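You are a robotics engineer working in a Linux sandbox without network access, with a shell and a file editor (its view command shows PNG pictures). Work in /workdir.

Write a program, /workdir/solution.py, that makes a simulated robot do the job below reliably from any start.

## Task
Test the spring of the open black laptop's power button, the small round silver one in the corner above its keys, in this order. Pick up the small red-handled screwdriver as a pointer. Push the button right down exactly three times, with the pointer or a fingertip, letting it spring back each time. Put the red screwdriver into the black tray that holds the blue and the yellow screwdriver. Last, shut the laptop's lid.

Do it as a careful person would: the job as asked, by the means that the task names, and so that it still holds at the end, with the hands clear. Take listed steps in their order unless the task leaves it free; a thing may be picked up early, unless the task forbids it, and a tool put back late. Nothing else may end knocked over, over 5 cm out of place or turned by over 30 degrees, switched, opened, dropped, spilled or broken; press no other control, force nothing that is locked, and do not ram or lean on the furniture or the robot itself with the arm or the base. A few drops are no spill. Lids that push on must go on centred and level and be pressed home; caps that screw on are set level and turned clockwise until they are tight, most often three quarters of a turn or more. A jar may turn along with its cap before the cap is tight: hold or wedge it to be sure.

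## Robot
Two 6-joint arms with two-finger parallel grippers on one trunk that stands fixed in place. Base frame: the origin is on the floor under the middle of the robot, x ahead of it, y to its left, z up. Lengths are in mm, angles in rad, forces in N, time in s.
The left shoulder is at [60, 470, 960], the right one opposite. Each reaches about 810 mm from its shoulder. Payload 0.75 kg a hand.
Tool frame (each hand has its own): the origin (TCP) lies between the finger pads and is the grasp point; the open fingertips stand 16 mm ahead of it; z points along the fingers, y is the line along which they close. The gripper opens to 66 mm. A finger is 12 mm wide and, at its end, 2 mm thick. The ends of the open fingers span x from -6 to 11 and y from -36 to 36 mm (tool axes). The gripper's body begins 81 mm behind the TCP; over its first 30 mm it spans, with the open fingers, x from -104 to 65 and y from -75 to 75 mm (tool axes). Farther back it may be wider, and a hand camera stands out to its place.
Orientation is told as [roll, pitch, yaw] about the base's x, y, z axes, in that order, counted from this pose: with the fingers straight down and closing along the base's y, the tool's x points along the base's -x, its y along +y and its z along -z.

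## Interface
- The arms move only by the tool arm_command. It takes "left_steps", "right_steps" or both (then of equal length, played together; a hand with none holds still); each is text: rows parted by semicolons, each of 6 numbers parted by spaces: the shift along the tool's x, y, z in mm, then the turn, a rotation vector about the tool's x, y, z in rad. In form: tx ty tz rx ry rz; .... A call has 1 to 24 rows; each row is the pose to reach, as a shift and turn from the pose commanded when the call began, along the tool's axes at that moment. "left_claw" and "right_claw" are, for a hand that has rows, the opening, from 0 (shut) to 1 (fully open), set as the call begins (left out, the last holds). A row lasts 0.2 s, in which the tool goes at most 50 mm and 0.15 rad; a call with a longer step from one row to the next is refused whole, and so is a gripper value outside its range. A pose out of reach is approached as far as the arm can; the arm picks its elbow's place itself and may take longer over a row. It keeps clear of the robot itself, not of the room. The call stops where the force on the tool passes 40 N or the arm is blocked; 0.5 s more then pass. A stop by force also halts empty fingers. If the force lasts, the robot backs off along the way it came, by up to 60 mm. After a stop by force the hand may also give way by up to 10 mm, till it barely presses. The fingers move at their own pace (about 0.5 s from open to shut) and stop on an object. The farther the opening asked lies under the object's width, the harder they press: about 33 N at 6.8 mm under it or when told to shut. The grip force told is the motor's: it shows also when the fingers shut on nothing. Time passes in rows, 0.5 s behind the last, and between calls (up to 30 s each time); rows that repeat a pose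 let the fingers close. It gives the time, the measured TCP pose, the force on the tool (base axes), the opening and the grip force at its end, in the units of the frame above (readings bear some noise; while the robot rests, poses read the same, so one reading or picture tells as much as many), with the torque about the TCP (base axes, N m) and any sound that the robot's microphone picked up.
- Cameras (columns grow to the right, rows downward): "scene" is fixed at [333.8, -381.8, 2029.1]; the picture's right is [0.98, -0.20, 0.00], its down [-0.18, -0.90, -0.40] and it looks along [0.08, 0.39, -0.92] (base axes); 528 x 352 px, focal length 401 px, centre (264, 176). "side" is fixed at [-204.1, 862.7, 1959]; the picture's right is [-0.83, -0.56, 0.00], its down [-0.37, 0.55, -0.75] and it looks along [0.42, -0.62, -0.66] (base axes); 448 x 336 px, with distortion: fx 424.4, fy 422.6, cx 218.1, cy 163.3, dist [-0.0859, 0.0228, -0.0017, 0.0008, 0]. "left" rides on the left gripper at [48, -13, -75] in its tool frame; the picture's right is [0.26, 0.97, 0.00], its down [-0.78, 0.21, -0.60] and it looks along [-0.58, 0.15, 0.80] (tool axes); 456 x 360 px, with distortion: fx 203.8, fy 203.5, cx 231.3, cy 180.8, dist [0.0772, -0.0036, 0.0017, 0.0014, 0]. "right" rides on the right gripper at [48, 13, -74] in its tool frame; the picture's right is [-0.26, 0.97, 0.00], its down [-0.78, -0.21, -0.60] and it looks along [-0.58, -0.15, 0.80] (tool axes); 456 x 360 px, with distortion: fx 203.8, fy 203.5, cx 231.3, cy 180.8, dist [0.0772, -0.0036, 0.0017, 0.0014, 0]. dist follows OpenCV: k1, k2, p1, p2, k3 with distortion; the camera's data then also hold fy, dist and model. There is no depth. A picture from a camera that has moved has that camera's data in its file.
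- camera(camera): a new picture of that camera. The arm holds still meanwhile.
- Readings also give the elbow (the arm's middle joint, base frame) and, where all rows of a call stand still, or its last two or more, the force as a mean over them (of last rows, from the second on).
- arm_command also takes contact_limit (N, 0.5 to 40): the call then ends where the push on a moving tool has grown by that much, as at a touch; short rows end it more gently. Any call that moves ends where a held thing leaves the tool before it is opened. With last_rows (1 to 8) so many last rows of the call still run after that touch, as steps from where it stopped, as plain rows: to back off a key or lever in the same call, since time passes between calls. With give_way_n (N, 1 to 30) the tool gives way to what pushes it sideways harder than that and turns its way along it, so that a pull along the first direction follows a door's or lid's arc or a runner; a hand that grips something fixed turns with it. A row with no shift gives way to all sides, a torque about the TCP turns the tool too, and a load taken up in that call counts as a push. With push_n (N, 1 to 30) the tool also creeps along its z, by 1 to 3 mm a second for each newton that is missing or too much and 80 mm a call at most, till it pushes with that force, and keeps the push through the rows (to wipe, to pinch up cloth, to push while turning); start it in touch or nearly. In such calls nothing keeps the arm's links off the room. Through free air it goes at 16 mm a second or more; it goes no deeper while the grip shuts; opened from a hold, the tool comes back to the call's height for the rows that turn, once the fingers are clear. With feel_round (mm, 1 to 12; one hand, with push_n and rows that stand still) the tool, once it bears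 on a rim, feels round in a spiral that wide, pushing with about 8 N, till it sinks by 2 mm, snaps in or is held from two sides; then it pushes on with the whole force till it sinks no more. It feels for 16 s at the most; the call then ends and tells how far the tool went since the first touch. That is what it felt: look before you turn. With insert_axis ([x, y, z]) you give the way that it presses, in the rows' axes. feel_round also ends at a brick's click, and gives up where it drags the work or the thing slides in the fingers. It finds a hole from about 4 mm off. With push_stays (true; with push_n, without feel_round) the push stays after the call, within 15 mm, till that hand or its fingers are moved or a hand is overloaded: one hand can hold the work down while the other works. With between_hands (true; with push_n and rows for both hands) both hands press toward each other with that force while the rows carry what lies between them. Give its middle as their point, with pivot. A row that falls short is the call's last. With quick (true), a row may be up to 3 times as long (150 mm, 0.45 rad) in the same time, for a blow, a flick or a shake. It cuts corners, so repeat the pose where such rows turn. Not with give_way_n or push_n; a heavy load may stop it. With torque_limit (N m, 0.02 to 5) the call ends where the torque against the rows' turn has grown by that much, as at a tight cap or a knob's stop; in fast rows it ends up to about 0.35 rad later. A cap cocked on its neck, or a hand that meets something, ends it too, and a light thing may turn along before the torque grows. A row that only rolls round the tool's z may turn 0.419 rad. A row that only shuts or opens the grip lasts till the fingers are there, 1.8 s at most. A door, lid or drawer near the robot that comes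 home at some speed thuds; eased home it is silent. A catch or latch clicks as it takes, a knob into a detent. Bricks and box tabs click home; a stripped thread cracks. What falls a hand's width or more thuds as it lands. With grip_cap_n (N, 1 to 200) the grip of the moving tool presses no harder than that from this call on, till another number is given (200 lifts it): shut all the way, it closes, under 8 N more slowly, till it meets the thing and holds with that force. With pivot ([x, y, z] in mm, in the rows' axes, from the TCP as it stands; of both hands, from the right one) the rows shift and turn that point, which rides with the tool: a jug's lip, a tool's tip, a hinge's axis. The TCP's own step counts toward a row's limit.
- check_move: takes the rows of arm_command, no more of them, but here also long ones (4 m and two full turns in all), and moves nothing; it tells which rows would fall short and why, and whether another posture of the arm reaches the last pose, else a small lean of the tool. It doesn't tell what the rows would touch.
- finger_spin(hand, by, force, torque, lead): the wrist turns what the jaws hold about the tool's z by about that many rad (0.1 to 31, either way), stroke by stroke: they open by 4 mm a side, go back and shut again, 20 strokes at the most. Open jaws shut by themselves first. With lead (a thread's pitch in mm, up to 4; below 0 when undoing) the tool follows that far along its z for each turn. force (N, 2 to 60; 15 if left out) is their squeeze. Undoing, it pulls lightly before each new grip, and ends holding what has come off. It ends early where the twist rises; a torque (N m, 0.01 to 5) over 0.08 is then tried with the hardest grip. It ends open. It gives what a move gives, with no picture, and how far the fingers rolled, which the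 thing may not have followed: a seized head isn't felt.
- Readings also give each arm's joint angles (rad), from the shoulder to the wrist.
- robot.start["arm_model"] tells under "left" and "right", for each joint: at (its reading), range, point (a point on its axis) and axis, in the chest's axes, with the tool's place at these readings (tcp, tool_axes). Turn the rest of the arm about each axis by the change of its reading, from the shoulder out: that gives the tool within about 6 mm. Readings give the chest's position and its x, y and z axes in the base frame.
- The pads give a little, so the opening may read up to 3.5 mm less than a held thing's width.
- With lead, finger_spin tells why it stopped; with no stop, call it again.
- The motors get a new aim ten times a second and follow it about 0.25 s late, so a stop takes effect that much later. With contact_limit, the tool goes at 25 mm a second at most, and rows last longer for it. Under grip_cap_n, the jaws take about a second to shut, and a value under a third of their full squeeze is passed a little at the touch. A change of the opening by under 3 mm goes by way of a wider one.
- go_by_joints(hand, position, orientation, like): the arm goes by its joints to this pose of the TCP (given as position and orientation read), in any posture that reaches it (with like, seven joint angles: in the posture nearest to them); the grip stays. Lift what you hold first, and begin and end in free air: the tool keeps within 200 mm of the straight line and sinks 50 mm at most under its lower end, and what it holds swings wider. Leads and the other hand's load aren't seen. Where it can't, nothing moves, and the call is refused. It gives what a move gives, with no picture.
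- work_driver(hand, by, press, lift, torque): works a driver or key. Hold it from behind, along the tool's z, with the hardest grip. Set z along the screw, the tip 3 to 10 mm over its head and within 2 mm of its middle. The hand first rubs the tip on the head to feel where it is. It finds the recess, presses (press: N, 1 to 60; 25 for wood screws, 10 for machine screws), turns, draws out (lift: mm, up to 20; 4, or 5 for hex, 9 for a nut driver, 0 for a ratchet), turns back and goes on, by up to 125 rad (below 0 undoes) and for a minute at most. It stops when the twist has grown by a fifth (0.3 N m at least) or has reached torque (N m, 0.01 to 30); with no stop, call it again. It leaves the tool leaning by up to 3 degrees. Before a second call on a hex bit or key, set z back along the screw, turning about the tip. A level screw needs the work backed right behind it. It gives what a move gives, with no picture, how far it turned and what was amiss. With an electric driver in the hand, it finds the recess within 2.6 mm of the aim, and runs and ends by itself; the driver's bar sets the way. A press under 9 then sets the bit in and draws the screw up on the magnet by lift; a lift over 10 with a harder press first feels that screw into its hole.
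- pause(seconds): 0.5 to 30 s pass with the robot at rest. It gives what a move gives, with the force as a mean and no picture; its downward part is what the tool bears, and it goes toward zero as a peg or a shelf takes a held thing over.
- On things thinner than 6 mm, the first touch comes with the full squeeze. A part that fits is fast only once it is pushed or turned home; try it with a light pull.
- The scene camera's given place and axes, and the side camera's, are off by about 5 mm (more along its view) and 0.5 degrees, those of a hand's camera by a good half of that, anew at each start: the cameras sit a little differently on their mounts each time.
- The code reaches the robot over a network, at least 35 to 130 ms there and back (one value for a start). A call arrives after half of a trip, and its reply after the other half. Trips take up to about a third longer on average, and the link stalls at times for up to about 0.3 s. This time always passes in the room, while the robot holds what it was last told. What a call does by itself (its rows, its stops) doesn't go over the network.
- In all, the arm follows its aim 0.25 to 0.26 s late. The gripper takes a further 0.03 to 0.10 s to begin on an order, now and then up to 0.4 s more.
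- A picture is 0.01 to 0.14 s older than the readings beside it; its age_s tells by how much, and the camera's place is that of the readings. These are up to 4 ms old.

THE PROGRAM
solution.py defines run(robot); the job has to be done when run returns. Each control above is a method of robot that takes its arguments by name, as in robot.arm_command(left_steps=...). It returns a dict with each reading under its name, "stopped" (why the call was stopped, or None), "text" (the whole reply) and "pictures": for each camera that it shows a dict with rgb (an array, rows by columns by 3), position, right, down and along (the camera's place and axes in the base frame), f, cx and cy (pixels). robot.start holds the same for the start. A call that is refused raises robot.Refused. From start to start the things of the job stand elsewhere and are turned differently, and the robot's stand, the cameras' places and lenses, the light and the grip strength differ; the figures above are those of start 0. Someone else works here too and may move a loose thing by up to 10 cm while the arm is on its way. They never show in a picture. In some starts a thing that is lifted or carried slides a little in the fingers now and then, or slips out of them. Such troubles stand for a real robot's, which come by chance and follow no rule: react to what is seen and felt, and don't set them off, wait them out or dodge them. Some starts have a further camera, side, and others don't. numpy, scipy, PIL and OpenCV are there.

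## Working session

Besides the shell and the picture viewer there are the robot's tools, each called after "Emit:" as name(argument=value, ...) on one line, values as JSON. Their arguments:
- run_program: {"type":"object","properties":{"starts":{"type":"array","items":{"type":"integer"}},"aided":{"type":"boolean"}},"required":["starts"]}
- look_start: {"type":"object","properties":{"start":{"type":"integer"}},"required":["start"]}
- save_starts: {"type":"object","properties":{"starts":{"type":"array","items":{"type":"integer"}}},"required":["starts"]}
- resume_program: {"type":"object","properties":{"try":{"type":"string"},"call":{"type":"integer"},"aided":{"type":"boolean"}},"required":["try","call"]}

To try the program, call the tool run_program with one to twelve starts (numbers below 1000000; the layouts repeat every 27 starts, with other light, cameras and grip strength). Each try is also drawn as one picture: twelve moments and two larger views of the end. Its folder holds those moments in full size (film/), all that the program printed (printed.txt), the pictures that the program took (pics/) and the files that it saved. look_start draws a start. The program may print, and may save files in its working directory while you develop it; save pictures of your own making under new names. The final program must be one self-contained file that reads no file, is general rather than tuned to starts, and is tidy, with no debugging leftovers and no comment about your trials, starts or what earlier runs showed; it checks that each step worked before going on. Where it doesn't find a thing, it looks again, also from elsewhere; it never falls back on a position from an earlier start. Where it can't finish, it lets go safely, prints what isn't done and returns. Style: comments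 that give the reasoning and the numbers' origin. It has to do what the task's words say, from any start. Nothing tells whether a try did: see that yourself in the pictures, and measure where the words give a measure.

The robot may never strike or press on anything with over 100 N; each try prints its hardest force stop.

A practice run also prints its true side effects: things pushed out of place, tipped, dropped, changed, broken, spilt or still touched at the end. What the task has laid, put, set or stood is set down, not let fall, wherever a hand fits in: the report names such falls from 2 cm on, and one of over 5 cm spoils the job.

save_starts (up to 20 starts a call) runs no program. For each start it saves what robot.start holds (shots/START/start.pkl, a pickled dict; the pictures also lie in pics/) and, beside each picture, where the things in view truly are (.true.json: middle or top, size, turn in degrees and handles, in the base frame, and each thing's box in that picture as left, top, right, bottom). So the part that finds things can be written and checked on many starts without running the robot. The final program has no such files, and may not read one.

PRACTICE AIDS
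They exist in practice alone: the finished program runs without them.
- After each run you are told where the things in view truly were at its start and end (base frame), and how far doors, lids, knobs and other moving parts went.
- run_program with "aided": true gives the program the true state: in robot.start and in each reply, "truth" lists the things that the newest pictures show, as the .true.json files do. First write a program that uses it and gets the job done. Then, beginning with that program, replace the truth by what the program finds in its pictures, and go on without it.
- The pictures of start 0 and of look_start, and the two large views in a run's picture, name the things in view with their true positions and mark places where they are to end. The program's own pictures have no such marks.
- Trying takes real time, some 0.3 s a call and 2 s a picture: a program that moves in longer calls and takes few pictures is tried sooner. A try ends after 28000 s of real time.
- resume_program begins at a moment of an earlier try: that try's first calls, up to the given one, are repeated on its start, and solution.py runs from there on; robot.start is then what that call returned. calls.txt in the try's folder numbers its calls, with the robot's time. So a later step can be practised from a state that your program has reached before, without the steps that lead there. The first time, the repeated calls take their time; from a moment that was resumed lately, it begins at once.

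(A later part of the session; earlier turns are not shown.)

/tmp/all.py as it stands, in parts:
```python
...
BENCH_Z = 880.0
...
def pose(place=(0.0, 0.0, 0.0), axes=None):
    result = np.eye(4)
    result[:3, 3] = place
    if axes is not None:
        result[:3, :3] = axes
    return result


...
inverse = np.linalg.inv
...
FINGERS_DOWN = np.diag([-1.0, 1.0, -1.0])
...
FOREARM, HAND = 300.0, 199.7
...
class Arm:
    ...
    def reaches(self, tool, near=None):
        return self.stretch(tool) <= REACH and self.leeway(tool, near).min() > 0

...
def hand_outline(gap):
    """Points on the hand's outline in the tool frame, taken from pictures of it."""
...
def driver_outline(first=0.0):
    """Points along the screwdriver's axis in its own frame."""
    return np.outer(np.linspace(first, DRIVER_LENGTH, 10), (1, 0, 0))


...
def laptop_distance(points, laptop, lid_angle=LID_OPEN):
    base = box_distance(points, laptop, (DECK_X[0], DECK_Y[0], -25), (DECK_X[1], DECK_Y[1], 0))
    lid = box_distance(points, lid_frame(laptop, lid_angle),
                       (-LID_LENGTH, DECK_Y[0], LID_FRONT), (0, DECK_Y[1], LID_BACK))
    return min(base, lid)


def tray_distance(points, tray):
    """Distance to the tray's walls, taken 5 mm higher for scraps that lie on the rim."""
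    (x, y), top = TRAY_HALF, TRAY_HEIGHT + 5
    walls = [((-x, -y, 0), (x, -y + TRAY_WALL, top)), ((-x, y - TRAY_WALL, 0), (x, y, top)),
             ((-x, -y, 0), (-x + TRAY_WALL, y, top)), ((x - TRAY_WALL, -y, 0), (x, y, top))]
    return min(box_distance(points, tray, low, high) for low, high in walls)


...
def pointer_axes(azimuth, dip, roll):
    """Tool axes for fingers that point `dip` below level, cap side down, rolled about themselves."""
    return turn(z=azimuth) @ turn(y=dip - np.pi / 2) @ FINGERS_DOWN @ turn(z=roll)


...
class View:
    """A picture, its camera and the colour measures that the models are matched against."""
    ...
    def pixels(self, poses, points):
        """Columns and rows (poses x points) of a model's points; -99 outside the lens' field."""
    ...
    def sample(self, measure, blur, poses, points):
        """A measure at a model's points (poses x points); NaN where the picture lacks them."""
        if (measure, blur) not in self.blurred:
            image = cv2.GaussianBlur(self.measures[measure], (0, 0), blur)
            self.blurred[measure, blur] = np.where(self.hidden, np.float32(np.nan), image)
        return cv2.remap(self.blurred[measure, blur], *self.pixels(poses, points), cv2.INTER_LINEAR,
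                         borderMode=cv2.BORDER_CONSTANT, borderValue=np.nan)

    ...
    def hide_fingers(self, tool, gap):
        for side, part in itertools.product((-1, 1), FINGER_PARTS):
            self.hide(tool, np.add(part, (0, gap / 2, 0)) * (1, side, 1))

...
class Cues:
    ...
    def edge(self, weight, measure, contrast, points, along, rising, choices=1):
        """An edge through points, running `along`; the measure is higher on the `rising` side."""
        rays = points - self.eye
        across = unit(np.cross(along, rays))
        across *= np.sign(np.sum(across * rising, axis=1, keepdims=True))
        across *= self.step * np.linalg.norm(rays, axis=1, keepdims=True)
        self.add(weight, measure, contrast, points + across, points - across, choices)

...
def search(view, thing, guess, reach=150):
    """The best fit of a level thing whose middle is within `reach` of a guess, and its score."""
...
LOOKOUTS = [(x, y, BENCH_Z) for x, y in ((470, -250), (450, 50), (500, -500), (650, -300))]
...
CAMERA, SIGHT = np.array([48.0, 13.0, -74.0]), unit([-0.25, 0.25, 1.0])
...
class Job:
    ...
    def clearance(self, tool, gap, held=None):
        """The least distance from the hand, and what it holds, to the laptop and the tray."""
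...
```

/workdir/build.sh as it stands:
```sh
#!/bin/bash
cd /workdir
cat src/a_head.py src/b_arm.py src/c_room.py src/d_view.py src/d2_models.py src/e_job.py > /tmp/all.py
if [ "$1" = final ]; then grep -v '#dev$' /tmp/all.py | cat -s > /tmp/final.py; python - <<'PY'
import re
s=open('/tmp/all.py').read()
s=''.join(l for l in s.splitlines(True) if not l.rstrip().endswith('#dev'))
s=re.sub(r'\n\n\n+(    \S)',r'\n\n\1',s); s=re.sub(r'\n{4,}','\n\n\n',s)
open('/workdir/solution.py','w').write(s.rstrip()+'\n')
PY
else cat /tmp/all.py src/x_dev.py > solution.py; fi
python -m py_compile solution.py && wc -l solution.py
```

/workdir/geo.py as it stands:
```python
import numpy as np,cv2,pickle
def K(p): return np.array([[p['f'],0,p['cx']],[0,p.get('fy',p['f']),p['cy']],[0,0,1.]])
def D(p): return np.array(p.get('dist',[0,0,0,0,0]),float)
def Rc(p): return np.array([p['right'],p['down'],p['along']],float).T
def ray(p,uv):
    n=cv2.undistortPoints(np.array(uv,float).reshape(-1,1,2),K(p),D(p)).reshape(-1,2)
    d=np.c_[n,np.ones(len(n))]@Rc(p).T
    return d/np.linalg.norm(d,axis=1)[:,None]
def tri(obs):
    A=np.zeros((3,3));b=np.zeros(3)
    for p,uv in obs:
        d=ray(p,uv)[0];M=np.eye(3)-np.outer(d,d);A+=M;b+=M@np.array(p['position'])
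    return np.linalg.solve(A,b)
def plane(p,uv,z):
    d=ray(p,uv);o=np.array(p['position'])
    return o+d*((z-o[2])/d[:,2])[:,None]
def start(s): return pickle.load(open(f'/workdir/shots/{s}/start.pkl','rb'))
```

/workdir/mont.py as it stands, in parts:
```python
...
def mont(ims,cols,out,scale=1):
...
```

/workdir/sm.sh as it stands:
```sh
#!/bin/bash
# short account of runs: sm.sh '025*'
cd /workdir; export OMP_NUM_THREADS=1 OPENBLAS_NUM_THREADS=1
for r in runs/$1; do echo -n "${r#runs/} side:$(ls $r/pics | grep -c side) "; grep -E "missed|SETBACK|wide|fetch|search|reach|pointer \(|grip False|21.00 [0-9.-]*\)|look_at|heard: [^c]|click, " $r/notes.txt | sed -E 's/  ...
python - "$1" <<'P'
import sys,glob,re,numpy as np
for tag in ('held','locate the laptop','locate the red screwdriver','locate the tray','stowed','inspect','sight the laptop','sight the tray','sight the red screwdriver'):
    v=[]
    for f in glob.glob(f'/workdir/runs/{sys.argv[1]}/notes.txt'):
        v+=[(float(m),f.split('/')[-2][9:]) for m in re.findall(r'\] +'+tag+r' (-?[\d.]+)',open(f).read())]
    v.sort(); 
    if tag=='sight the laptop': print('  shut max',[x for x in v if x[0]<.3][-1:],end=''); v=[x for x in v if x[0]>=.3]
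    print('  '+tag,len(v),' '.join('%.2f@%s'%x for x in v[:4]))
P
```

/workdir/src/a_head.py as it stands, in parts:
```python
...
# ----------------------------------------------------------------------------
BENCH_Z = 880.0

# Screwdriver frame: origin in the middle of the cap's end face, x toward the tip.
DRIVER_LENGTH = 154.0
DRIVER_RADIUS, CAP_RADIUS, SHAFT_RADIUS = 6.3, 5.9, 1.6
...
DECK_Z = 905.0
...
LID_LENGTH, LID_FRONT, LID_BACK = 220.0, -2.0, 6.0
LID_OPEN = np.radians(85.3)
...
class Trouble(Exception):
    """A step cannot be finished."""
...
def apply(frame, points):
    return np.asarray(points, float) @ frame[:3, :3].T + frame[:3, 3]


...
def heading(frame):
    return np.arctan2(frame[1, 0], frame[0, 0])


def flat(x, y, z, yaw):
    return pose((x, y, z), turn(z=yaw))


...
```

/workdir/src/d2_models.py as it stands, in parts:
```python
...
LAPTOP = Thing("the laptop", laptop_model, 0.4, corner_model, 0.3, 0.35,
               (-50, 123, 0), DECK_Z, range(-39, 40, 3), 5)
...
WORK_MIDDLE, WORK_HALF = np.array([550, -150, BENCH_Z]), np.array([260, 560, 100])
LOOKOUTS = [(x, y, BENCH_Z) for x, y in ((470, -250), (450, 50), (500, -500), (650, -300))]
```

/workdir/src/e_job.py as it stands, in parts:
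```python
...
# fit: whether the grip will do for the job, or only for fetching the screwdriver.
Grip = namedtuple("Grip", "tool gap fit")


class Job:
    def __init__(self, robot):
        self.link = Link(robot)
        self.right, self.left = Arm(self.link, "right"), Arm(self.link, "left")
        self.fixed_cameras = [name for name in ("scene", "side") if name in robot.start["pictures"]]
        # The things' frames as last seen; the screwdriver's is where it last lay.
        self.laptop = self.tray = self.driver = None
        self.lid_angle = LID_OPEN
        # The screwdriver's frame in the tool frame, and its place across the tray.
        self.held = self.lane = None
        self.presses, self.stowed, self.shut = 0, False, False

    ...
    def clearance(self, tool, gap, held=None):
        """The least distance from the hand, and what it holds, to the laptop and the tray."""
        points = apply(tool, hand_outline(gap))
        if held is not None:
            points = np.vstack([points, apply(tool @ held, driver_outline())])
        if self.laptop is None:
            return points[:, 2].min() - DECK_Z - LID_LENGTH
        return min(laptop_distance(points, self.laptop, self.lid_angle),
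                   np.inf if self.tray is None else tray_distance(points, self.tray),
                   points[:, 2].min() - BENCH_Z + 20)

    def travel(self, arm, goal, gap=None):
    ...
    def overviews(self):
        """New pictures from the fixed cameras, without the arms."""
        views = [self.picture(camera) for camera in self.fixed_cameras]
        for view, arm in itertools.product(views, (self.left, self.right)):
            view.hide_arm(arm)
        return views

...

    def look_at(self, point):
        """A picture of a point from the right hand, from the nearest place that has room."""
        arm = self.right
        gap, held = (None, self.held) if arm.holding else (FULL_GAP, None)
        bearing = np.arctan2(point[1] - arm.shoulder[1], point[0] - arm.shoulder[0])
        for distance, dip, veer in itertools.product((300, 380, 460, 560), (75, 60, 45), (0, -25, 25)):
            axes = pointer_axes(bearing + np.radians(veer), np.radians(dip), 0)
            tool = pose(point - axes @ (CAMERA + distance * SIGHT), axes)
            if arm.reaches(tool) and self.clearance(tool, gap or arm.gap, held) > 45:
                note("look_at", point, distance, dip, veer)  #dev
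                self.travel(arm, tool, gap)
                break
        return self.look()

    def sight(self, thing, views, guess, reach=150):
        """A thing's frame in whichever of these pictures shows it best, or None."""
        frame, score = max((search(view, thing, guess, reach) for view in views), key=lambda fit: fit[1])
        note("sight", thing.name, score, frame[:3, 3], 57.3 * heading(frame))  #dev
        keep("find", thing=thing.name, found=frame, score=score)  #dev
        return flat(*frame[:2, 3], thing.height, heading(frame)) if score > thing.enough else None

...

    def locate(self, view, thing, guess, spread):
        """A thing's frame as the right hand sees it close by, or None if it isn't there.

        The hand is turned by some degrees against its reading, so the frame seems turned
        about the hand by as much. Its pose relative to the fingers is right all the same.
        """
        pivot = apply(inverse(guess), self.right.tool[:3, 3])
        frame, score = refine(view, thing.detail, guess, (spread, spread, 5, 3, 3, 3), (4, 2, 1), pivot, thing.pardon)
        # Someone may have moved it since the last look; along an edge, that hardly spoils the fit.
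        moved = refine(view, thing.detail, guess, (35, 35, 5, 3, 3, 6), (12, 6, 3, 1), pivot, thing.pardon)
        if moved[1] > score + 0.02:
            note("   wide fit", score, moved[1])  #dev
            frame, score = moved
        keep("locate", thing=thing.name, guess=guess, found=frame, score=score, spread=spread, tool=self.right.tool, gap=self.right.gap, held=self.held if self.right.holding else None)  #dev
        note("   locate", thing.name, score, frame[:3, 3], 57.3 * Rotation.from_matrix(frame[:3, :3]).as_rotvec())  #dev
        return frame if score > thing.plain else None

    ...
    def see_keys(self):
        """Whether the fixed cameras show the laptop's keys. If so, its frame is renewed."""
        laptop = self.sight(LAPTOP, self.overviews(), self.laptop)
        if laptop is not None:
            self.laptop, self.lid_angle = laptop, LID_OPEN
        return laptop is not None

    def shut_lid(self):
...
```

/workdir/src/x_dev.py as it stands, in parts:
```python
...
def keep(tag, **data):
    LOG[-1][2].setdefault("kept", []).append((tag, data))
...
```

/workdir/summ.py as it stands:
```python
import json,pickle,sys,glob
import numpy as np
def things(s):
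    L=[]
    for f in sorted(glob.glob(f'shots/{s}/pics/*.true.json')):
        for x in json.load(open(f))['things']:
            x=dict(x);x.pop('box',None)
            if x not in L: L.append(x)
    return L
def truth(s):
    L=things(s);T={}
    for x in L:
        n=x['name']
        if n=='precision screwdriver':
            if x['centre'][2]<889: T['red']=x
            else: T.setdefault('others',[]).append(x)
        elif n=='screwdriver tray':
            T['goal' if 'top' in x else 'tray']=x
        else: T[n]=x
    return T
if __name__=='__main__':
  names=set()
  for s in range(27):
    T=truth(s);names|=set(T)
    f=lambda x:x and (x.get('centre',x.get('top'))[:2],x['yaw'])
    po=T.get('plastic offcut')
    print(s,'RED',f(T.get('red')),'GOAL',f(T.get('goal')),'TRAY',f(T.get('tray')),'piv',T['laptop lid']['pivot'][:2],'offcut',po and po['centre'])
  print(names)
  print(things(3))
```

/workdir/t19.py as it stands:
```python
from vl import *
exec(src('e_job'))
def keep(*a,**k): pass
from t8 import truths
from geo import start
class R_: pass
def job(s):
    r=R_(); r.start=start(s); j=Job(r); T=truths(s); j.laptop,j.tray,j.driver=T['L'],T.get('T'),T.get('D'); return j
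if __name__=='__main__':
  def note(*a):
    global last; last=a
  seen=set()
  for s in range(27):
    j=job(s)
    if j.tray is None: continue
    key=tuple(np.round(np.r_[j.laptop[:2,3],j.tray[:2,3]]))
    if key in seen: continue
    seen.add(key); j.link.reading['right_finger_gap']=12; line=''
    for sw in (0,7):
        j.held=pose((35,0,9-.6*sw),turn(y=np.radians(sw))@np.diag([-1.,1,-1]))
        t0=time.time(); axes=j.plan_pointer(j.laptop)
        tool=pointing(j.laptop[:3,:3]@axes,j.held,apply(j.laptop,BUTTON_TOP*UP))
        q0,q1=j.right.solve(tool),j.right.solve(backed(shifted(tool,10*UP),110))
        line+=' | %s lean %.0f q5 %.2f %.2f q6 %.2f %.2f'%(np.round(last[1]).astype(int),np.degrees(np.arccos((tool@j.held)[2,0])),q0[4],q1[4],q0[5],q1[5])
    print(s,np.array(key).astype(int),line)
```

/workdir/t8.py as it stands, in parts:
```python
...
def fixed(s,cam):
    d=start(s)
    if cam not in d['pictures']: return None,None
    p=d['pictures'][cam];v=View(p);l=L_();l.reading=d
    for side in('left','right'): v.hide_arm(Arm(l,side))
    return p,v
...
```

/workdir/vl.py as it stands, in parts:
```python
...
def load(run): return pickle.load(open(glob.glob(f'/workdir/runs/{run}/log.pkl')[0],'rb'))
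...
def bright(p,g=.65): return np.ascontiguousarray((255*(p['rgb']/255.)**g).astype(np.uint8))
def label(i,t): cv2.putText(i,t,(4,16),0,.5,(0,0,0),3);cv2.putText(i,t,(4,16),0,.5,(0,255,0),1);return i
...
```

```bash
cd /workdir; export OMP_NUM_THREADS=1 OPENBLAS_NUM_THREADS=1; ./sm.sh '02[45]*' | tail -10
cat > t24.py <<'E'
from t19 import *
import sys
def note(*a): pass
j=job(22); arm=j.right; p0=start(22)['pictures']['right']
cam=inverse(arm.tool)@View(p0).frame
def view_at(tool):
    F=tool@cam; p=dict(p0,position=F[:3,3],right=F[:3,0],down=F[:3,1],along=F[:3,2]); v=View(p,True); v.hide_fingers(tool,66); return v
def vantage(point,dists,dips):
    bearing = np.arctan2(point[1] - arm.shoulder[1], point[0] - arm.shoulder[0])
    for distance, dip, veer in itertools.product(dists,dips, (0, -25, 25)):
        axes = pointer_axes(bearing + np.radians(veer), np.radians(dip), 0)
        tool = pose(point - axes @ (CAMERA + distance * SIGHT), axes)
        if arm.reaches(tool) and j.clearance(tool, 66) > 45: print(point,distance,dip,veer,tool[:3,3].round()); return tool
xs,ys=np.arange(760,280,-30),np.arange(240,-700,-30)
def cover(points,dists,dips,r):
    C=np.zeros((len(xs),len(ys)),int)
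    for pt in points:
        t=vantage(np.array([*pt,BENCH_Z]),dists,dips)
        if t is None: print(pt,'none'); continue
        v=view_at(t)
        P=np.array([pose((x,y,BENCH_Z+10)) for x in xs for y in ys]); ring=[(r*np.cos(a),r*np.sin(a),0) for a in np.arange(12)*np.pi/6]+[(0,0,0)]
        ok=(np.isnan(v.sample('light',.7,P,ring)).mean(1)<.1)&(np.linalg.norm(P[:,:3,3]-v.place,axis=1)<700)
        C+=ok.reshape(C.shape)
    print('    '+''.join('%-10d'%y for y in ys[::5]))
    for x,row in zip(xs,C): print(x,' '.join(str(c) if c else '.' for c in row))
for laptop in (j.laptop,None):
  j.laptop=laptop
  cover([p[:2] for p in LOOKOUTS],(300,380,460,560),(75,60,45),60)
  cover(eval(sys.argv[1]),(460,560),(90,75,60),60)
E
python t24.py '[(380,-250),(380,30),(400,-500),(570,-450),(570,-180)]'
```

```text
025_start76 side:2 [9] look_at [ 500. -500. 880.] 300 75 0; [13] look_at [ 650. -300. 880.] 300 75 0; 
  held 271 0.44@44 0.45@44 0.46@44 0.49@62
  locate the laptop 151 0.44@44 0.44@57 0.44@62 0.45@62
  locate the red screwdriver 88 0.17@64 0.28@48 0.30@60 0.35@65
  locate the tray 112 0.12@44 0.19@58 0.21@52 0.22@60
  stowed 22 0.55@58 0.56@64 0.58@44 0.59@65
  inspect 43 0.45@60 0.47@60 0.50@65 0.51@65
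  shut max [(0.1, '69')]  sight the laptop 90 0.42@51 0.42@73 0.43@51 0.43@54
  sight the tray 33 0.24@76 0.25@54 0.30@76 0.32@54
  sight the red screwdriver 53 0.20@44 0.25@58 0.26@44 0.26@60
[ 470. -250.  880.] 300 75 0 [ 443. -360. 1076.]
[450.  50. 880.] 300 45 -25 [ 345. -101. 1012.]
[ 500. -500.  880.] 300 75 0 [ 418. -578. 1076.]
[ 650. -300.  880.] 300 75 0 [ 600. -401. 1076.]
    240       90        -60       -210      -360      -510      -660      
760 . . 1 1 1 1 1 1 1 1 . 1 1 1 1 1 1 2 2 2 1 1 1 1 . . 1 1 2 2 1 1
730 . . . 1 1 1 1 1 1 1 . . . 1 1 1 2 2 2 2 1 1 1 1 1 1 1 2 2 1 1 1
700 . . . 1 1 1 1 1 1 1 . . . . 1 2 2 2 2 2 1 1 1 1 1 1 1 2 1 1 1 1
670 . . . . 1 1 1 1 1 1 1 1 1 . 1 2 2 2 2 2 1 1 1 1 1 1 1 3 1 1 1 1
640 . . . . . 1 1 1 1 1 1 1 1 1 1 1 3 3 2 2 1 1 1 1 1 1 1 1 1 1 1 1
610 . . . . . 1 1 1 1 1 1 1 1 1 1 1 1 1 1 1 1 1 . . . 1 1 1 1 1 1 .
580 . . . . . 1 1 1 1 1 1 1 1 1 1 1 . 1 1 1 1 1 1 1 1 1 . 1 1 1 1 .
550 . . . . . 1 1 1 1 1 1 1 1 1 1 1 . 1 1 1 1 1 1 1 1 1 . 1 1 1 1 1
520 1 . . . 1 1 1 1 1 1 1 1 1 1 1 . 1 1 1 1 1 1 2 2 1 1 1 1 1 1 1 1
490 1 1 1 1 1 1 1 1 1 1 1 1 1 1 1 . 1 1 1 1 1 1 . . . 1 1 1 1 1 1 1
460 . 1 1 1 1 1 1 1 1 1 1 1 1 2 1 1 1 . . . . . . . . . . . 1 1 1 1
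430 . . . 1 1 1 1 1 1 1 1 . . . . . . . . . . . . . . . . . . . . 1
400 . . . . . . . . . . . . . . . . . . . . . . . . . . . . . . . .
370 . . . . . . . . . . . . . . . . . . . . . . . . . . . . . . . .
340 . . . . . . . . . . . . . . . . . . . . . . . . . . . . . . . .
310 . . . . . . . . . . . . . . . . . . . . . . . . . . . . . . . .
[ 380. -250.  880.] 460 75 0 [ 324. -436. 1212.]
[380.  30. 880.] 460 75 -25 [ 317. -154. 1212.]
[ 400. -500.  880.] 460 75 0 [ 238. -608. 1212.]
[ 570. -450.  880.] 460 75 0 [ 423. -577. 1212.]
[ 570. -180.  880.] 460 75 -25 [ 429. -313. 1212.]
    240       90        -60       -210      -360      -510      -660      
760 . . . . 1 1 1 1 1 1 1 1 . . 1 1 2 2 2 2 2 1 2 2 . 1 1 2 2 1 2 2
730 . . . 1 1 1 1 1 1 1 1 1 1 1 1 1 2 2 2 2 2 2 2 2 . 1 1 2 2 3 3 3
700 . . 1 1 1 1 1 1 1 1 1 2 1 1 1 1 2 2 2 2 3 2 2 2 1 1 1 2 3 3 3 3
670 . . 1 1 1 1 1 2 1 1 1 2 2 1 1 2 3 3 2 3 3 3 2 2 1 2 1 3 3 4 4 4
640 . . . 1 1 1 1 2 2 2 2 1 2 2 1 2 2 3 4 4 4 3 3 1 2 2 2 4 4 4 4 4
610 . . . . 1 1 1 1 2 2 2 2 2 3 3 3 3 4 4 4 4 4 4 3 3 3 3 3 4 4 4 4
580 . . . . . . 1 1 1 2 2 2 2 2 2 3 3 3 4 4 4 4 3 3 3 3 3 3 4 4 4 3
550 . . . . . . 1 1 1 1 2 2 2 2 2 2 3 3 4 3 4 4 3 3 3 3 3 3 4 4 4 2
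520 . . . . . . . 1 1 1 1 1 1 1 1 2 3 3 4 4 4 3 2 2 3 3 3 3 4 4 3 2
490 . . . . . . . 1 1 1 1 1 1 1 1 1 2 2 2 4 4 3 2 2 2 2 2 3 4 3 2 2
460 . . . . . . . 1 1 1 1 1 1 1 1 1 2 2 2 3 3 2 2 2 1 2 3 3 2 1 1 1
430 . . . . . . 1 1 1 1 1 1 1 1 1 1 2 2 1 1 2 2 2 2 2 2 2 1 1 1 1 1
400 . . . . 1 1 1 1 1 1 1 1 1 1 2 1 1 1 1 1 1 2 2 2 1 1 1 1 1 1 1 1
370 1 1 1 1 1 1 1 1 1 2 2 2 1 1 1 1 1 1 1 1 1 . . 1 1 1 1 1 1 1 1 1
340 1 1 1 1 1 1 1 1 1 1 1 1 1 1 1 1 1 1 . . . . . . . . 1 1 1 1 1 1
310 . . 1 1 1 . . . . . . 1 1 1 1 . . . . . . . . . . . . . 1 1 1 1
[ 470. -250.  880.] 460 75 0 [ 394. -429. 1212.]
[450.  50. 880.] 560 60 0 [ 386. -277. 1231.]
[ 500. -500.  880.] 460 75 0 [ 341. -611. 1212.]
[ 650. -300.  880.] 560 60 0 [ 402. -522. 1231.]
    240       90        -60       -210      -360      -510      -660      
760 . . . . . . 1 1 1 1 1 1 1 3 3 2 3 3 3 3 3 2 2 1 1 1 1 2 2 2 3 3
730 . . . . . 1 1 1 1 1 1 1 2 2 3 3 3 3 3 3 3 2 2 1 1 1 1 2 2 3 3 3
700 . . . . 1 1 1 1 1 1 1 2 2 2 2 3 3 3 3 3 3 2 2 2 2 1 1 1 3 3 3 3
670 . . . . 1 1 1 1 1 1 2 2 2 2 2 2 3 3 3 3 3 2 2 2 2 2 2 2 3 3 3 3
640 . . . 1 1 1 1 1 1 1 2 2 2 2 2 2 3 3 4 3 2 2 2 2 2 2 2 2 3 3 3 3
610 . . . 1 1 1 1 1 1 1 1 2 2 2 2 2 2 3 4 3 3 2 2 2 2 2 2 2 3 3 3 3
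580 . . . 1 1 1 1 1 1 1 1 1 2 2 2 2 2 2 2 3 3 3 3 2 2 2 3 3 3 3 3 2
550 . . . 1 1 1 1 1 1 1 1 1 1 1 1 1 1 1 1 2 2 2 2 2 2 2 2 2 2 2 2 1
520 . . . 1 1 1 1 1 1 1 1 1 1 1 1 1 1 1 1 1 2 2 2 2 2 2 2 2 2 2 1 1
490 . . . 1 1 1 1 1 1 1 2 2 2 2 1 1 1 1 1 1 1 2 2 2 2 2 2 1 1 1 1 1
460 . 1 1 1 1 1 1 1 1 2 2 2 1 1 1 1 1 1 1 1 1 1 1 . 1 1 1 1 1 1 1 1
430 1 1 1 1 1 1 1 1 1 1 2 1 1 1 1 1 1 1 . . . . . . . . . 1 1 1 1 1
400 1 1 1 1 1 1 1 1 1 1 . . 1 . . . . . . . . . . . . . . . . . 1 1
370 1 1 1 1 1 1 1 1 . . . . . . . . . . . . . . . . . . . . . . . .
340 1 1 1 1 1 1 1 . . . . . . . . . . . . . . . . . . . . . . . . .
310 1 1 1 1 1 . . . . . . . . . . . . . . . . . . . . . . . . . . .
[ 380. -250.  880.] 460 75 0 [ 324. -436. 1212.]
[380.  30. 880.] 460 75 -25 [ 317. -154. 1212.]
[ 400. -500.  880.] 460 75 0 [ 238. -608. 1212.]
[ 570. -450.  880.] 460 75 0 [ 423. -577. 1212.]
[ 570. -180.  880.] 460 75 -25 [ 429. -313. 1212.]
    240       90        -60       -210      -360      -510      -660      
760 . . . . 1 1 1 1 1 1 1 1 . . 1 1 2 2 2 2 2 1 2 2 . 1 1 2 2 1 2 2
730 . . . 1 1 1 1 1 1 1 1 1 1 1 1 1 2 2 2 2 2 2 2 2 . 1 1 2 2 3 3 3
700 . . 1 1 1 1 1 1 1 1 1 2 1 1 1 1 2 2 2 2 3 2 2 2 1 1 1 2 3 3 3 3
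670 . . 1 1 1 1 1 2 1 1 1 2 2 1 1 2 3 3 2 3 3 3 2 2 1 2 1 3 3 4 4 4
640 . . . 1 1 1 1 2 2 2 2 1 2 2 1 2 2 3 4 4 4 3 3 1 2 2 2 4 4 4 4 4
610 . . . . 1 1 1 1 2 2 2 2 2 3 3 3 3 4 4 4 4 4 4 3 3 3 3 3 4 4 4 4
580 . . . . . . 1 1 1 2 2 2 2 2 2 3 3 3 4 4 4 4 3 3 3 3 3 3 4 4 4 3
550 . . . . . . 1 1 1 1 2 2 2 2 2 2 3 3 4 3 4 4 3 3 3 3 3 3 4 4 4 2
520 . . . . . . . 1 1 1 1 1 1 1 1 2 3 3 4 4 4 3 2 2 3 3 3 3 4 4 3 2
490 . . . . . . . 1 1 1 1 1 1 1 1 1 2 2 2 4 4 3 2 2 2 2 2 3 4 3 2 2
460 . . . . . . . 1 1 1 1 1 1 1 1 1 2 2 2 3 3 2 2 2 1 2 3 3 2 1 1 1
430 . . . . . . 1 1 1 1 1 1 1 1 1 1 2 2 1 1 2 2 2 2 2 2 2 1 1 1 1 1
400 . . . . 1 1 1 1 1 1 1 1 1 1 2 1 1 1 1 1 1 2 2 2 1 1 1 1 1 1 1 1
370 1 1 1 1 1 1 1 1 1 2 2 2 1 1 1 1 1 1 1 1 1 . . 1 1 1 1 1 1 1 1 1
340 1 1 1 1 1 1 1 1 1 1 1 1 1 1 1 1 1 1 . . . . . . . . 1 1 1 1 1 1
310 . . 1 1 1 . . . . . . 1 1 1 1 . . . . . . . . . . . . . 1 1 1 1
```

```bash
cd /workdir; export OMP_NUM_THREADS=1 OPENBLAS_NUM_THREADS=1
python - <<'E'
from t8 import *
ims=[]
for s in (0,212,226):
    for cam in('scene','side'):
        p,v=fixed(s,cam); i=cv2.resize(bright(p),None,fx=1.3,fy=1.3)
        for x in range(0,700,100):
            for z in range(1000,2100,100):
                u,w=v.pixels(np.eye(4)[None],[(x,0,z)])
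                if x in(100,300) : cv2.circle(i,(int(u[0,0]*1.3),int(w[0,0]*1.3)),3,(255,0,0) if x==100 else (0,255,0),-1)
        ims.append(label(i,f'{s} {cam}'))
mont(ims,2,'v/z.png')
E
```

```text
(no output)
```

View /workdir/v/z.png

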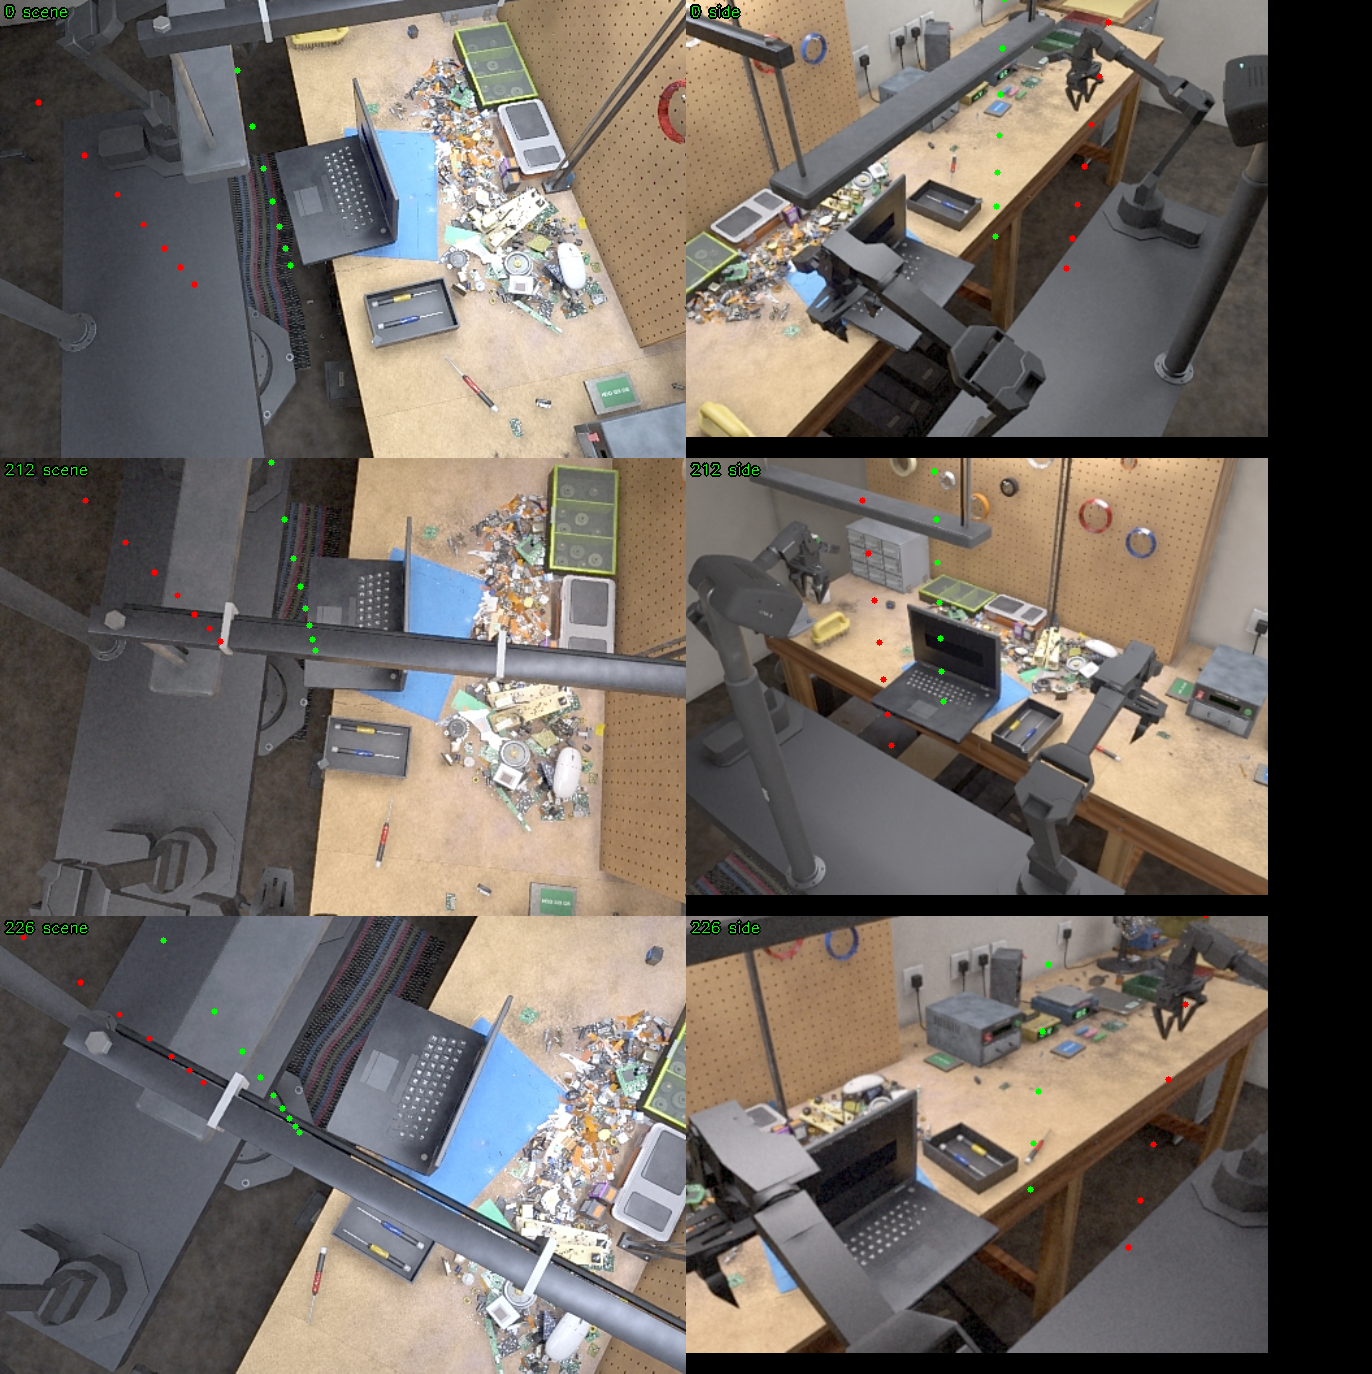

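```bash
cd /workdir; export OMP_NUM_THREADS=1 OPENBLAS_NUM_THREADS=1
python - <<'E'
from t8 import *
from geo import tri
def P(s): d=start(s)['pictures']; return d['scene'],d['side']
a,b=P(212)
print(tri([(a,(186/1.3,(694-458)/1.3)),(b,((984-686)/1.3,(540-458)/1.3))]))
a,b=P(0)
print(tri([(a,(215/1.3,176/1.3)),(b,((1050-686)/1.3,25/1.3))]))
import json
print([ (t['name'],t.get('centre') or t.get('top'),t.get('size')) for t in json.load(open('shots/0/pics/000_side.true.json')) if 'lamp' in t['name']] if isinstance(json.load(open('shots/0/pics/000_side.true.json')),list) else json.load(open('shots/0/pics/000_side.true.json')).keys())
# highest wrist / elbow in runs so far
for f in sorted(glob.glob('runs/02[45]*/log.pkl')):
    L=pickle.load(open(f,'rb')); r={}
    for side in('left','right'):
        W=[]
        for n,kw,o in L:
            if side+'_position' in o:
                ax=Rotation.from_euler('xyz',o[side+'_orientation']).as_matrix()@FINGERS_DOWN
                W.append(np.r_[np.array(o[side+'_position'])-HAND*ax[:,2],o[side+'_elbow']])
        W=np.array(W[1:]); W=W[np.abs(W[:,2]-1358)>3]; r[side]=(W[W[:,2].argmax(),:3].round(),W[W[:,5].argmax(),3:].round())
    print(f[5:16],r)
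E
```

```text
[ 209.47 -178.76 1533.98]
[ 249.36  -81.22 1532.71]
dict_keys(['time_s', 'things'])
024_start42 {'left': (array([ 305.,  470., 1312.]), array([  69.,  465., 1266.])), 'right': (array([ 300., -472., 1318.]), array([  50., -472., 1266.]))}
024_start44 {'left': (array([ 305.,  471., 1311.]), array([  24.,  471., 1264.])), 'right': (array([ 298., -471., 1313.]), array([  49., -475., 1266.]))}
024_start45 {'left': (array([ 304.,  470., 1311.]), array([  71.,  466., 1266.])), 'right': (array([ 301., -471., 1313.]), array([  68., -468., 1266.]))}
024_start48 {'left': (array([ 303.,  470., 1312.]), array([  33.,  471., 1265.])), 'right': (array([ 301., -470., 1316.]), array([  10., -470., 1262.]))}
024_start50 {'left': (array([ 305.,  471., 1312.]), array([  85.,  463., 1265.])), 'right': (array([ 300., -472., 1314.]), array([ 105., -451., 1262.]))}
024_start51 {'left': (array([ 304.,  470., 1313.]), array([  30.,  471., 1264.])), 'right': (array([ 299., -470., 1319.]), array([  60., -470., 1266.]))}
024_start52 {'left': (array([ 303.,  471., 1312.]), array([  27.,  472., 1264.])), 'right': (array([ 298., -471., 1313.]), array([ 100., -454., 1263.]))}
024_start65 {'left': (array([ 302.,  469., 1313.]), array([  38.,  471., 1265.])), 'right': (array([ 299., -471., 1314.]), array([  83., -457., 1265.]))}
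024_start67 {'left': (array([ 304.,  470., 1313.]), array([  30.,  472., 1264.])), 'right': (array([ 300., -471., 1313.]), array([  63., -468., 1266.]))}
024_start69 {'left': (array([ 305.,  470., 1312.]), array([  23.,  473., 1264.])), 'right': (array([ 300., -472., 1319.]), array([  59., -470., 1266.]))}
025_start54 {'left': (array([ 392.,  585., 1362.]), array([  39.,  469., 1265.])), 'right': (array([ 297., -470., 1314.]), array([ 102., -459., 1263.]))}
025_start56 {'left': (array([ 304.,  470., 1312.]), array([  87.,  462., 1265.])), 'right': (array([ 300., -471., 1314.]), array([  92., -457., 1264.]))}
025_start57 {'left': (array([ 303.,  470., 1313.]), array([  24.,  472., 1264.])), 'right': (array([ 300., -471., 1314.]), array([  84., -457., 1265.]))}
025_start58 {'left': (array([ 303.,  470., 1313.]), array([  35.,  471., 1265.])), 'right': (array([ 298., -472., 1314.]), array([   3., -470., 1261.]))}
025_start60 {'left': (array([ 304.,  470., 1313.]), array([  95.,  466., 1264.])), 'right': (array([ 299., -471., 1316.]), array([ 104., -459., 1262.]))}
025_start62 {'left': (array([ 305.,  471., 1313.]), array([  34.,  471., 1265.])), 'right': (array([ 300., -472., 1314.]), array([   9., -470., 1262.]))}
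025_start64 {'left': (array([ 397.,  594., 1363.]), array([  44.,  469., 1265.])), 'right': (array([ 297., -470., 1316.]), array([ 100., -456., 1263.]))}
025_start66 {'left': (array([ 304.,  470., 1312.]), array([  63.,  470., 1266.])), 'right': (array([ 299., -471., 1317.]), array([  62., -470., 1266.]))}
025_start68 {'left': (array([ 425.,  556., 1316.]), array([  41.,  469., 1265.])), 'right': (array([ 296., -471., 1316.]), array([ 101., -460., 1263.]))}
025_start73 {'left': (array([ 305.,  471., 1313.]), array([  57.,  471., 1266.])), 'right': (array([ 301., -472., 1317.]), array([  51., -472., 1266.]))}
025_start74 {'left': (array([ 303.,  470., 1314.]), array([  36.,  471., 1265.])), 'right': (array([ 298., -471., 1315.]), array([   4., -470., 1261.]))}
025_start76 {'left': (array([ 273.,  469., 1410.]), array([  12.,  470., 1262.])), 'right': (array([ 508., -422., 1332.]), array([  72., -472., 1266.]))}
```

```bash
cd /workdir; export OMP_NUM_THREADS=1 OPENBLAS_NUM_THREADS=1
python - <<'E'
import re
def sub(f,a,b):
    s=open(f).read(); assert s.count(a)==1,(f,a,s.count(a)); open(f,'w').write(s.replace(a,b))
sub('src/a_head.py','BENCH_Z = 880.0\n','BENCH_Z = 880.0\n# The underside of the lamp that hangs over the bench\'s front edge.\nLAMP_Z = 1500.0\n')
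J='src/e_job.py'
sub(J,'''        """The least distance from the hand, and what it holds, to the laptop and the tray."""
        points = apply(tool, hand_outline(gap))
        if held is not None:
            points = np.vstack([points, apply(tool @ held, driver_outline())])
        if self.laptop is None:
            return points[:, 2].min() - DECK_Z - LID_LENGTH
        return min(laptop_distance(points, self.laptop, self.lid_angle),
                   np.inf if self.tray is None else tray_distance(points, self.tray),
                   points[:, 2].min() - BENCH_Z + 20)
''','''        """The least distance from the hand, and what it holds, to the things round it."""
        points = apply(tool, hand_outline(gap))
        if held is not None:
            points = np.vstack([points, apply(tool @ held, driver_outline())])
        lowest, headroom = points[:, 2].min(), LAMP_Z - points[:, 2].max()
        if self.laptop is None:
            # Till the laptop is found, its lid may stand anywhere.
            return min(headroom, lowest - DECK_Z - LID_LENGTH)
        return min(headroom, lowest - BENCH_Z + 20, laptop_distance(points, self.laptop, self.lid_angle),
                   np.inf if self.tray is None else tray_distance(points, self.tray))
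''')
sub(J,'''    def look_at(self, point):
        """A picture of a point from the right hand, from the nearest place that has room."""''',
'''    def look_at(self, point, distances=(300, 380, 460, 560)):
        """A picture of a point from the right hand, from the first distance that has room."""''')
sub(J,'itertools.product((300, 380, 460, 560), (75, 60, 45), (0, -25, 25))','itertools.product(distances, (75, 60, 45), (0, -25, 25))')
s=open(J).read(); a=s.index('    def sight(self'); b=s.index('    def locate(self')
s=s[:a]+'''    def sight(self, thing, views, earlier=None):
        """A thing's likeliest place in these pictures: near an earlier sighting, or anywhere."""
        guess, reach = (pose(WORK_MIDDLE - thing.middle), 550) if earlier is None else (earlier.frame, 150)
        frame, score = max((search(view, thing, guess, reach) for view in views), key=lambda fit: fit[1])
        frame, belief = flat(*frame[:2, 3], thing.height, heading(frame)), score / thing.enough
        # Two fits that agree bear each other out, though either falls a little short alone.
        apart = np.linalg.norm((apply(frame, thing.middle) - apply(guess, thing.middle))[:2])
        if earlier is not None and apart < 60 and abs(np.sin(heading(frame) - heading(guess))) < 0.2:
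            belief += max(0, min(earlier.belief, 1) - 0.8)
        note("sight", thing.name, score, belief, "hand" if views[0].on_hand else "fixed", frame[:3, 3], 57.3 * heading(frame))  #dev
        keep("find", thing=thing.name, found=frame, score=score)  #dev
        return Sighting(frame, belief)

    def find(self, thing, last_seen=None):
        """Where a thing is. Failing the fixed cameras, the right hand looks round for it."""
        known = None if last_seen is None else Sighting(last_seen, 1)

        def sightings():
            likeliest = self.sight(thing, self.overviews(), known)
            yield likeliest
            for hint in filter(None, (known, likeliest)):
                yield self.sight(thing, [self.look_at(apply(hint.frame, thing.middle))], hint)
            for point in LOOKOUTS:
                view = self.look_at(np.array(point), distances=(460, 380, 560))
                # The arm itself may have been in the fixed cameras' way.
                yield self.sight(thing, self.overviews())
                yield self.sight(thing, [view])

        for sighting in sightings():
            if sighting.belief > 1:
                return sighting.frame
        raise Trouble(f"{thing.name} is nowhere to be seen")

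'''+s[b:]
open(J,'w').write(s)
sub(J,'''        laptop = self.sight(LAPTOP, self.overviews(), self.laptop)
        if laptop is not None:
            self.laptop, self.lid_angle = laptop, LID_OPEN
        return laptop is not None
''','''        laptop, belief = self.sight(LAPTOP, self.overviews(), Sighting(self.laptop, 1))
        if belief > 1:
            self.laptop, self.lid_angle = laptop, LID_OPEN
        return belief > 1
''')
sub(J,'''Grip = namedtuple("Grip", "tool gap fit")
''','''Grip = namedtuple("Grip", "tool gap fit")
# belief: above 1, the thing is taken to be there.
Sighting = namedtuple("Sighting", "frame belief")
''')
sub('src/d2_models.py','((470, -250), (450, 50), (500, -500), (650, -300))','((360, -260), (570, -450), (360, 20), (380, -500), (570, -180))')
E
./build.sh; python t24.py '[p[:2] for p in LOOKOUTS]' | sed -n '23,45p;68,100p'
```

```text
1499 solution.py
[ 360. -260.  880.] 460 75 0 [ 305. -446. 1212.]
[ 570. -450.  880.] 460 75 0 [ 423. -577. 1212.]
[360.  20. 880.] 460 75 -25 [ 301. -165. 1212.]
[ 380. -500.  880.] 460 75 0 [ 218. -607. 1212.]
[ 570. -180.  880.] 460 75 -25 [ 429. -313. 1212.]
    240       90        -60       -210      -360      -510      -660      
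760 . . . . . . 1 1 1 1 1 1 . . . 1 2 2 2 2 2 1 2 2 . 1 1 1 1 1 1 2
730 . . . . 1 1 1 1 1 1 1 1 1 1 1 1 2 2 2 2 2 3 2 2 . 1 1 2 2 2 3 3
700 . . . 1 1 1 1 1 1 1 1 1 2 1 1 1 2 2 2 2 3 3 2 2 1 1 1 2 2 3 3 3
670 . . 1 1 1 1 1 2 1 1 1 2 2 1 1 2 3 3 2 3 3 3 2 2 1 2 1 2 3 4 4 4
640 . . 1 1 1 1 1 2 2 2 2 2 2 1 1 2 2 3 4 4 4 3 2 1 2 2 2 4 4 4 4 4
610 . . . . 1 1 1 1 2 2 2 2 2 3 3 3 2 4 4 4 4 4 4 3 3 2 3 3 4 4 4 4
580 . . . . . 1 1 1 1 2 2 2 2 2 3 3 3 3 4 4 4 4 4 3 3 3 3 3 4 4 4 4
550 . . . . . . 1 1 1 1 2 2 2 2 2 3 3 3 3 3 4 4 3 3 3 3 3 3 4 4 4 2
520 . . . . . . . 1 1 1 1 1 1 1 1 2 3 3 4 3 3 3 2 2 3 3 3 3 4 4 3 2
490 . . . . . . . 1 1 1 1 1 1 1 1 1 1 2 2 4 4 3 2 2 2 2 2 2 4 3 3 2
460 . . . . . . . 1 1 1 1 1 1 1 1 1 2 2 2 3 3 2 2 1 1 1 3 3 2 2 1 1
430 . . . . . . . 1 1 1 1 1 1 1 1 1 2 2 2 3 2 2 2 2 2 2 2 2 1 1 1 1
400 . . . . . . 1 1 1 1 1 1 1 1 1 2 2 1 1 1 2 2 2 2 2 2 1 1 1 1 1 1
370 . . . 1 1 1 1 1 1 1 1 1 1 2 1 1 1 1 1 1 1 1 2 1 1 1 1 1 1 1 1 1
340 1 1 1 1 1 1 1 1 2 2 2 1 1 1 1 1 1 1 1 1 . . . . 1 1 1 1 1 1 1 1
310 . 1 1 1 1 1 1 1 . . 1 1 1 1 1 1 1 . . . . . . . . . 1 1 1 1 1 1
[ 360. -260.  880.] 460 75 0 [ 305. -446. 1212.]
[ 570. -450.  880.] 460 75 0 [ 423. -577. 1212.]
[360.  20. 880.] 460 75 -25 [ 301. -165. 1212.]
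[ 380. -500.  880.] 460 75 0 [ 218. -607. 1212.]
[ 570. -180.  880.] 460 75 -25 [ 429. -313. 1212.]
    240       90        -60       -210      -360      -510      -660      
760 . . . . . . 1 1 1 1 1 1 . . . 1 2 2 2 2 2 1 2 2 . 1 1 1 1 1 1 2
730 . . . . 1 1 1 1 1 1 1 1 1 1 1 1 2 2 2 2 2 3 2 2 . 1 1 2 2 2 3 3
700 . . . 1 1 1 1 1 1 1 1 1 2 1 1 1 2 2 2 2 3 3 2 2 1 1 1 2 2 3 3 3
670 . . 1 1 1 1 1 2 1 1 1 2 2 1 1 2 3 3 2 3 3 3 2 2 1 2 1 2 3 4 4 4
640 . . 1 1 1 1 1 2 2 2 2 2 2 1 1 2 2 3 4 4 4 3 2 1 2 2 2 4 4 4 4 4
610 . . . . 1 1 1 1 2 2 2 2 2 3 3 3 2 4 4 4 4 4 4 3 3 2 3 3 4 4 4 4
580 . . . . . 1 1 1 1 2 2 2 2 2 3 3 3 3 4 4 4 4 4 3 3 3 3 3 4 4 4 4
550 . . . . . . 1 1 1 1 2 2 2 2 2 3 3 3 3 3 4 4 3 3 3 3 3 3 4 4 4 2
520 . . . . . . . 1 1 1 1 1 1 1 1 2 3 3 4 3 3 3 2 2 3 3 3 3 4 4 3 2
490 . . . . . . . 1 1 1 1 1 1 1 1 1 1 2 2 4 4 3 2 2 2 2 2 2 4 3 3 2
460 . . . . . . . 1 1 1 1 1 1 1 1 1 2 2 2 3 3 2 2 1 1 1 3 3 2 2 1 1
430 . . . . . . . 1 1 1 1 1 1 1 1 1 2 2 2 3 2 2 2 2 2 2 2 2 1 1 1 1
400 . . . . . . 1 1 1 1 1 1 1 1 1 2 2 1 1 1 2 2 2 2 2 2 1 1 1 1 1 1
370 . . . 1 1 1 1 1 1 1 1 1 1 2 1 1 1 1 1 1 1 1 2 1 1 1 1 1 1 1 1 1
340 1 1 1 1 1 1 1 1 2 2 2 1 1 1 1 1 1 1 1 1 . . . . 1 1 1 1 1 1 1 1
310 . 1 1 1 1 1 1 1 . . 1 1 1 1 1 1 1 . . . . . . . . . 1 1 1 1 1 1
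```

```bash
cd /workdir; export OMP_NUM_THREADS=1 OPENBLAS_NUM_THREADS=1
python - <<'E'
J='src/e_job.py'
s=open(J).read(); a=s.index('    def find(self'); b=s.index('    def locate(self')
s=s[:a]+'''    def find(self, thing, last_seen=None):
        """Where a thing is. Failing the fixed cameras, the right hand looks round for it."""
        def closer(hint):
            return self.sight(thing, [self.look_at(apply(hint.frame, thing.middle))], hint)

        def outlooks():
            for point in LOOKOUTS:
                # The fixed cameras are asked each time, for the arm may have been in their way.
                yield self.overviews()
                yield [self.look_at(np.array(point), distances=(460, 380, 560))]

        def sightings():
            if last_seen is not None:
                yield self.sight(thing, self.overviews(), Sighting(last_seen, 1))
                yield closer(Sighting(last_seen, 1))
            for views in outlooks():
                likeliest = self.sight(thing, views)
                yield likeliest
                if likeliest.belief > 0.7:
                    yield closer(likeliest)

        for sighting in sightings():
            if sighting.belief > 1:
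                return sighting.frame
        raise Trouble(f"{thing.name} is nowhere to be seen")

'''+s[b:]
open(J,'w').write(s)
E
./build.sh; sed -i 's/("scene", "side")/("scene",)/' solution.py; grep -n 'fixed_cameras = ' solution.py
```

```text
1505 solution.py
820:        self.fixed_cameras = [name for name in ("scene",) if name in robot.start["pictures"]]
```

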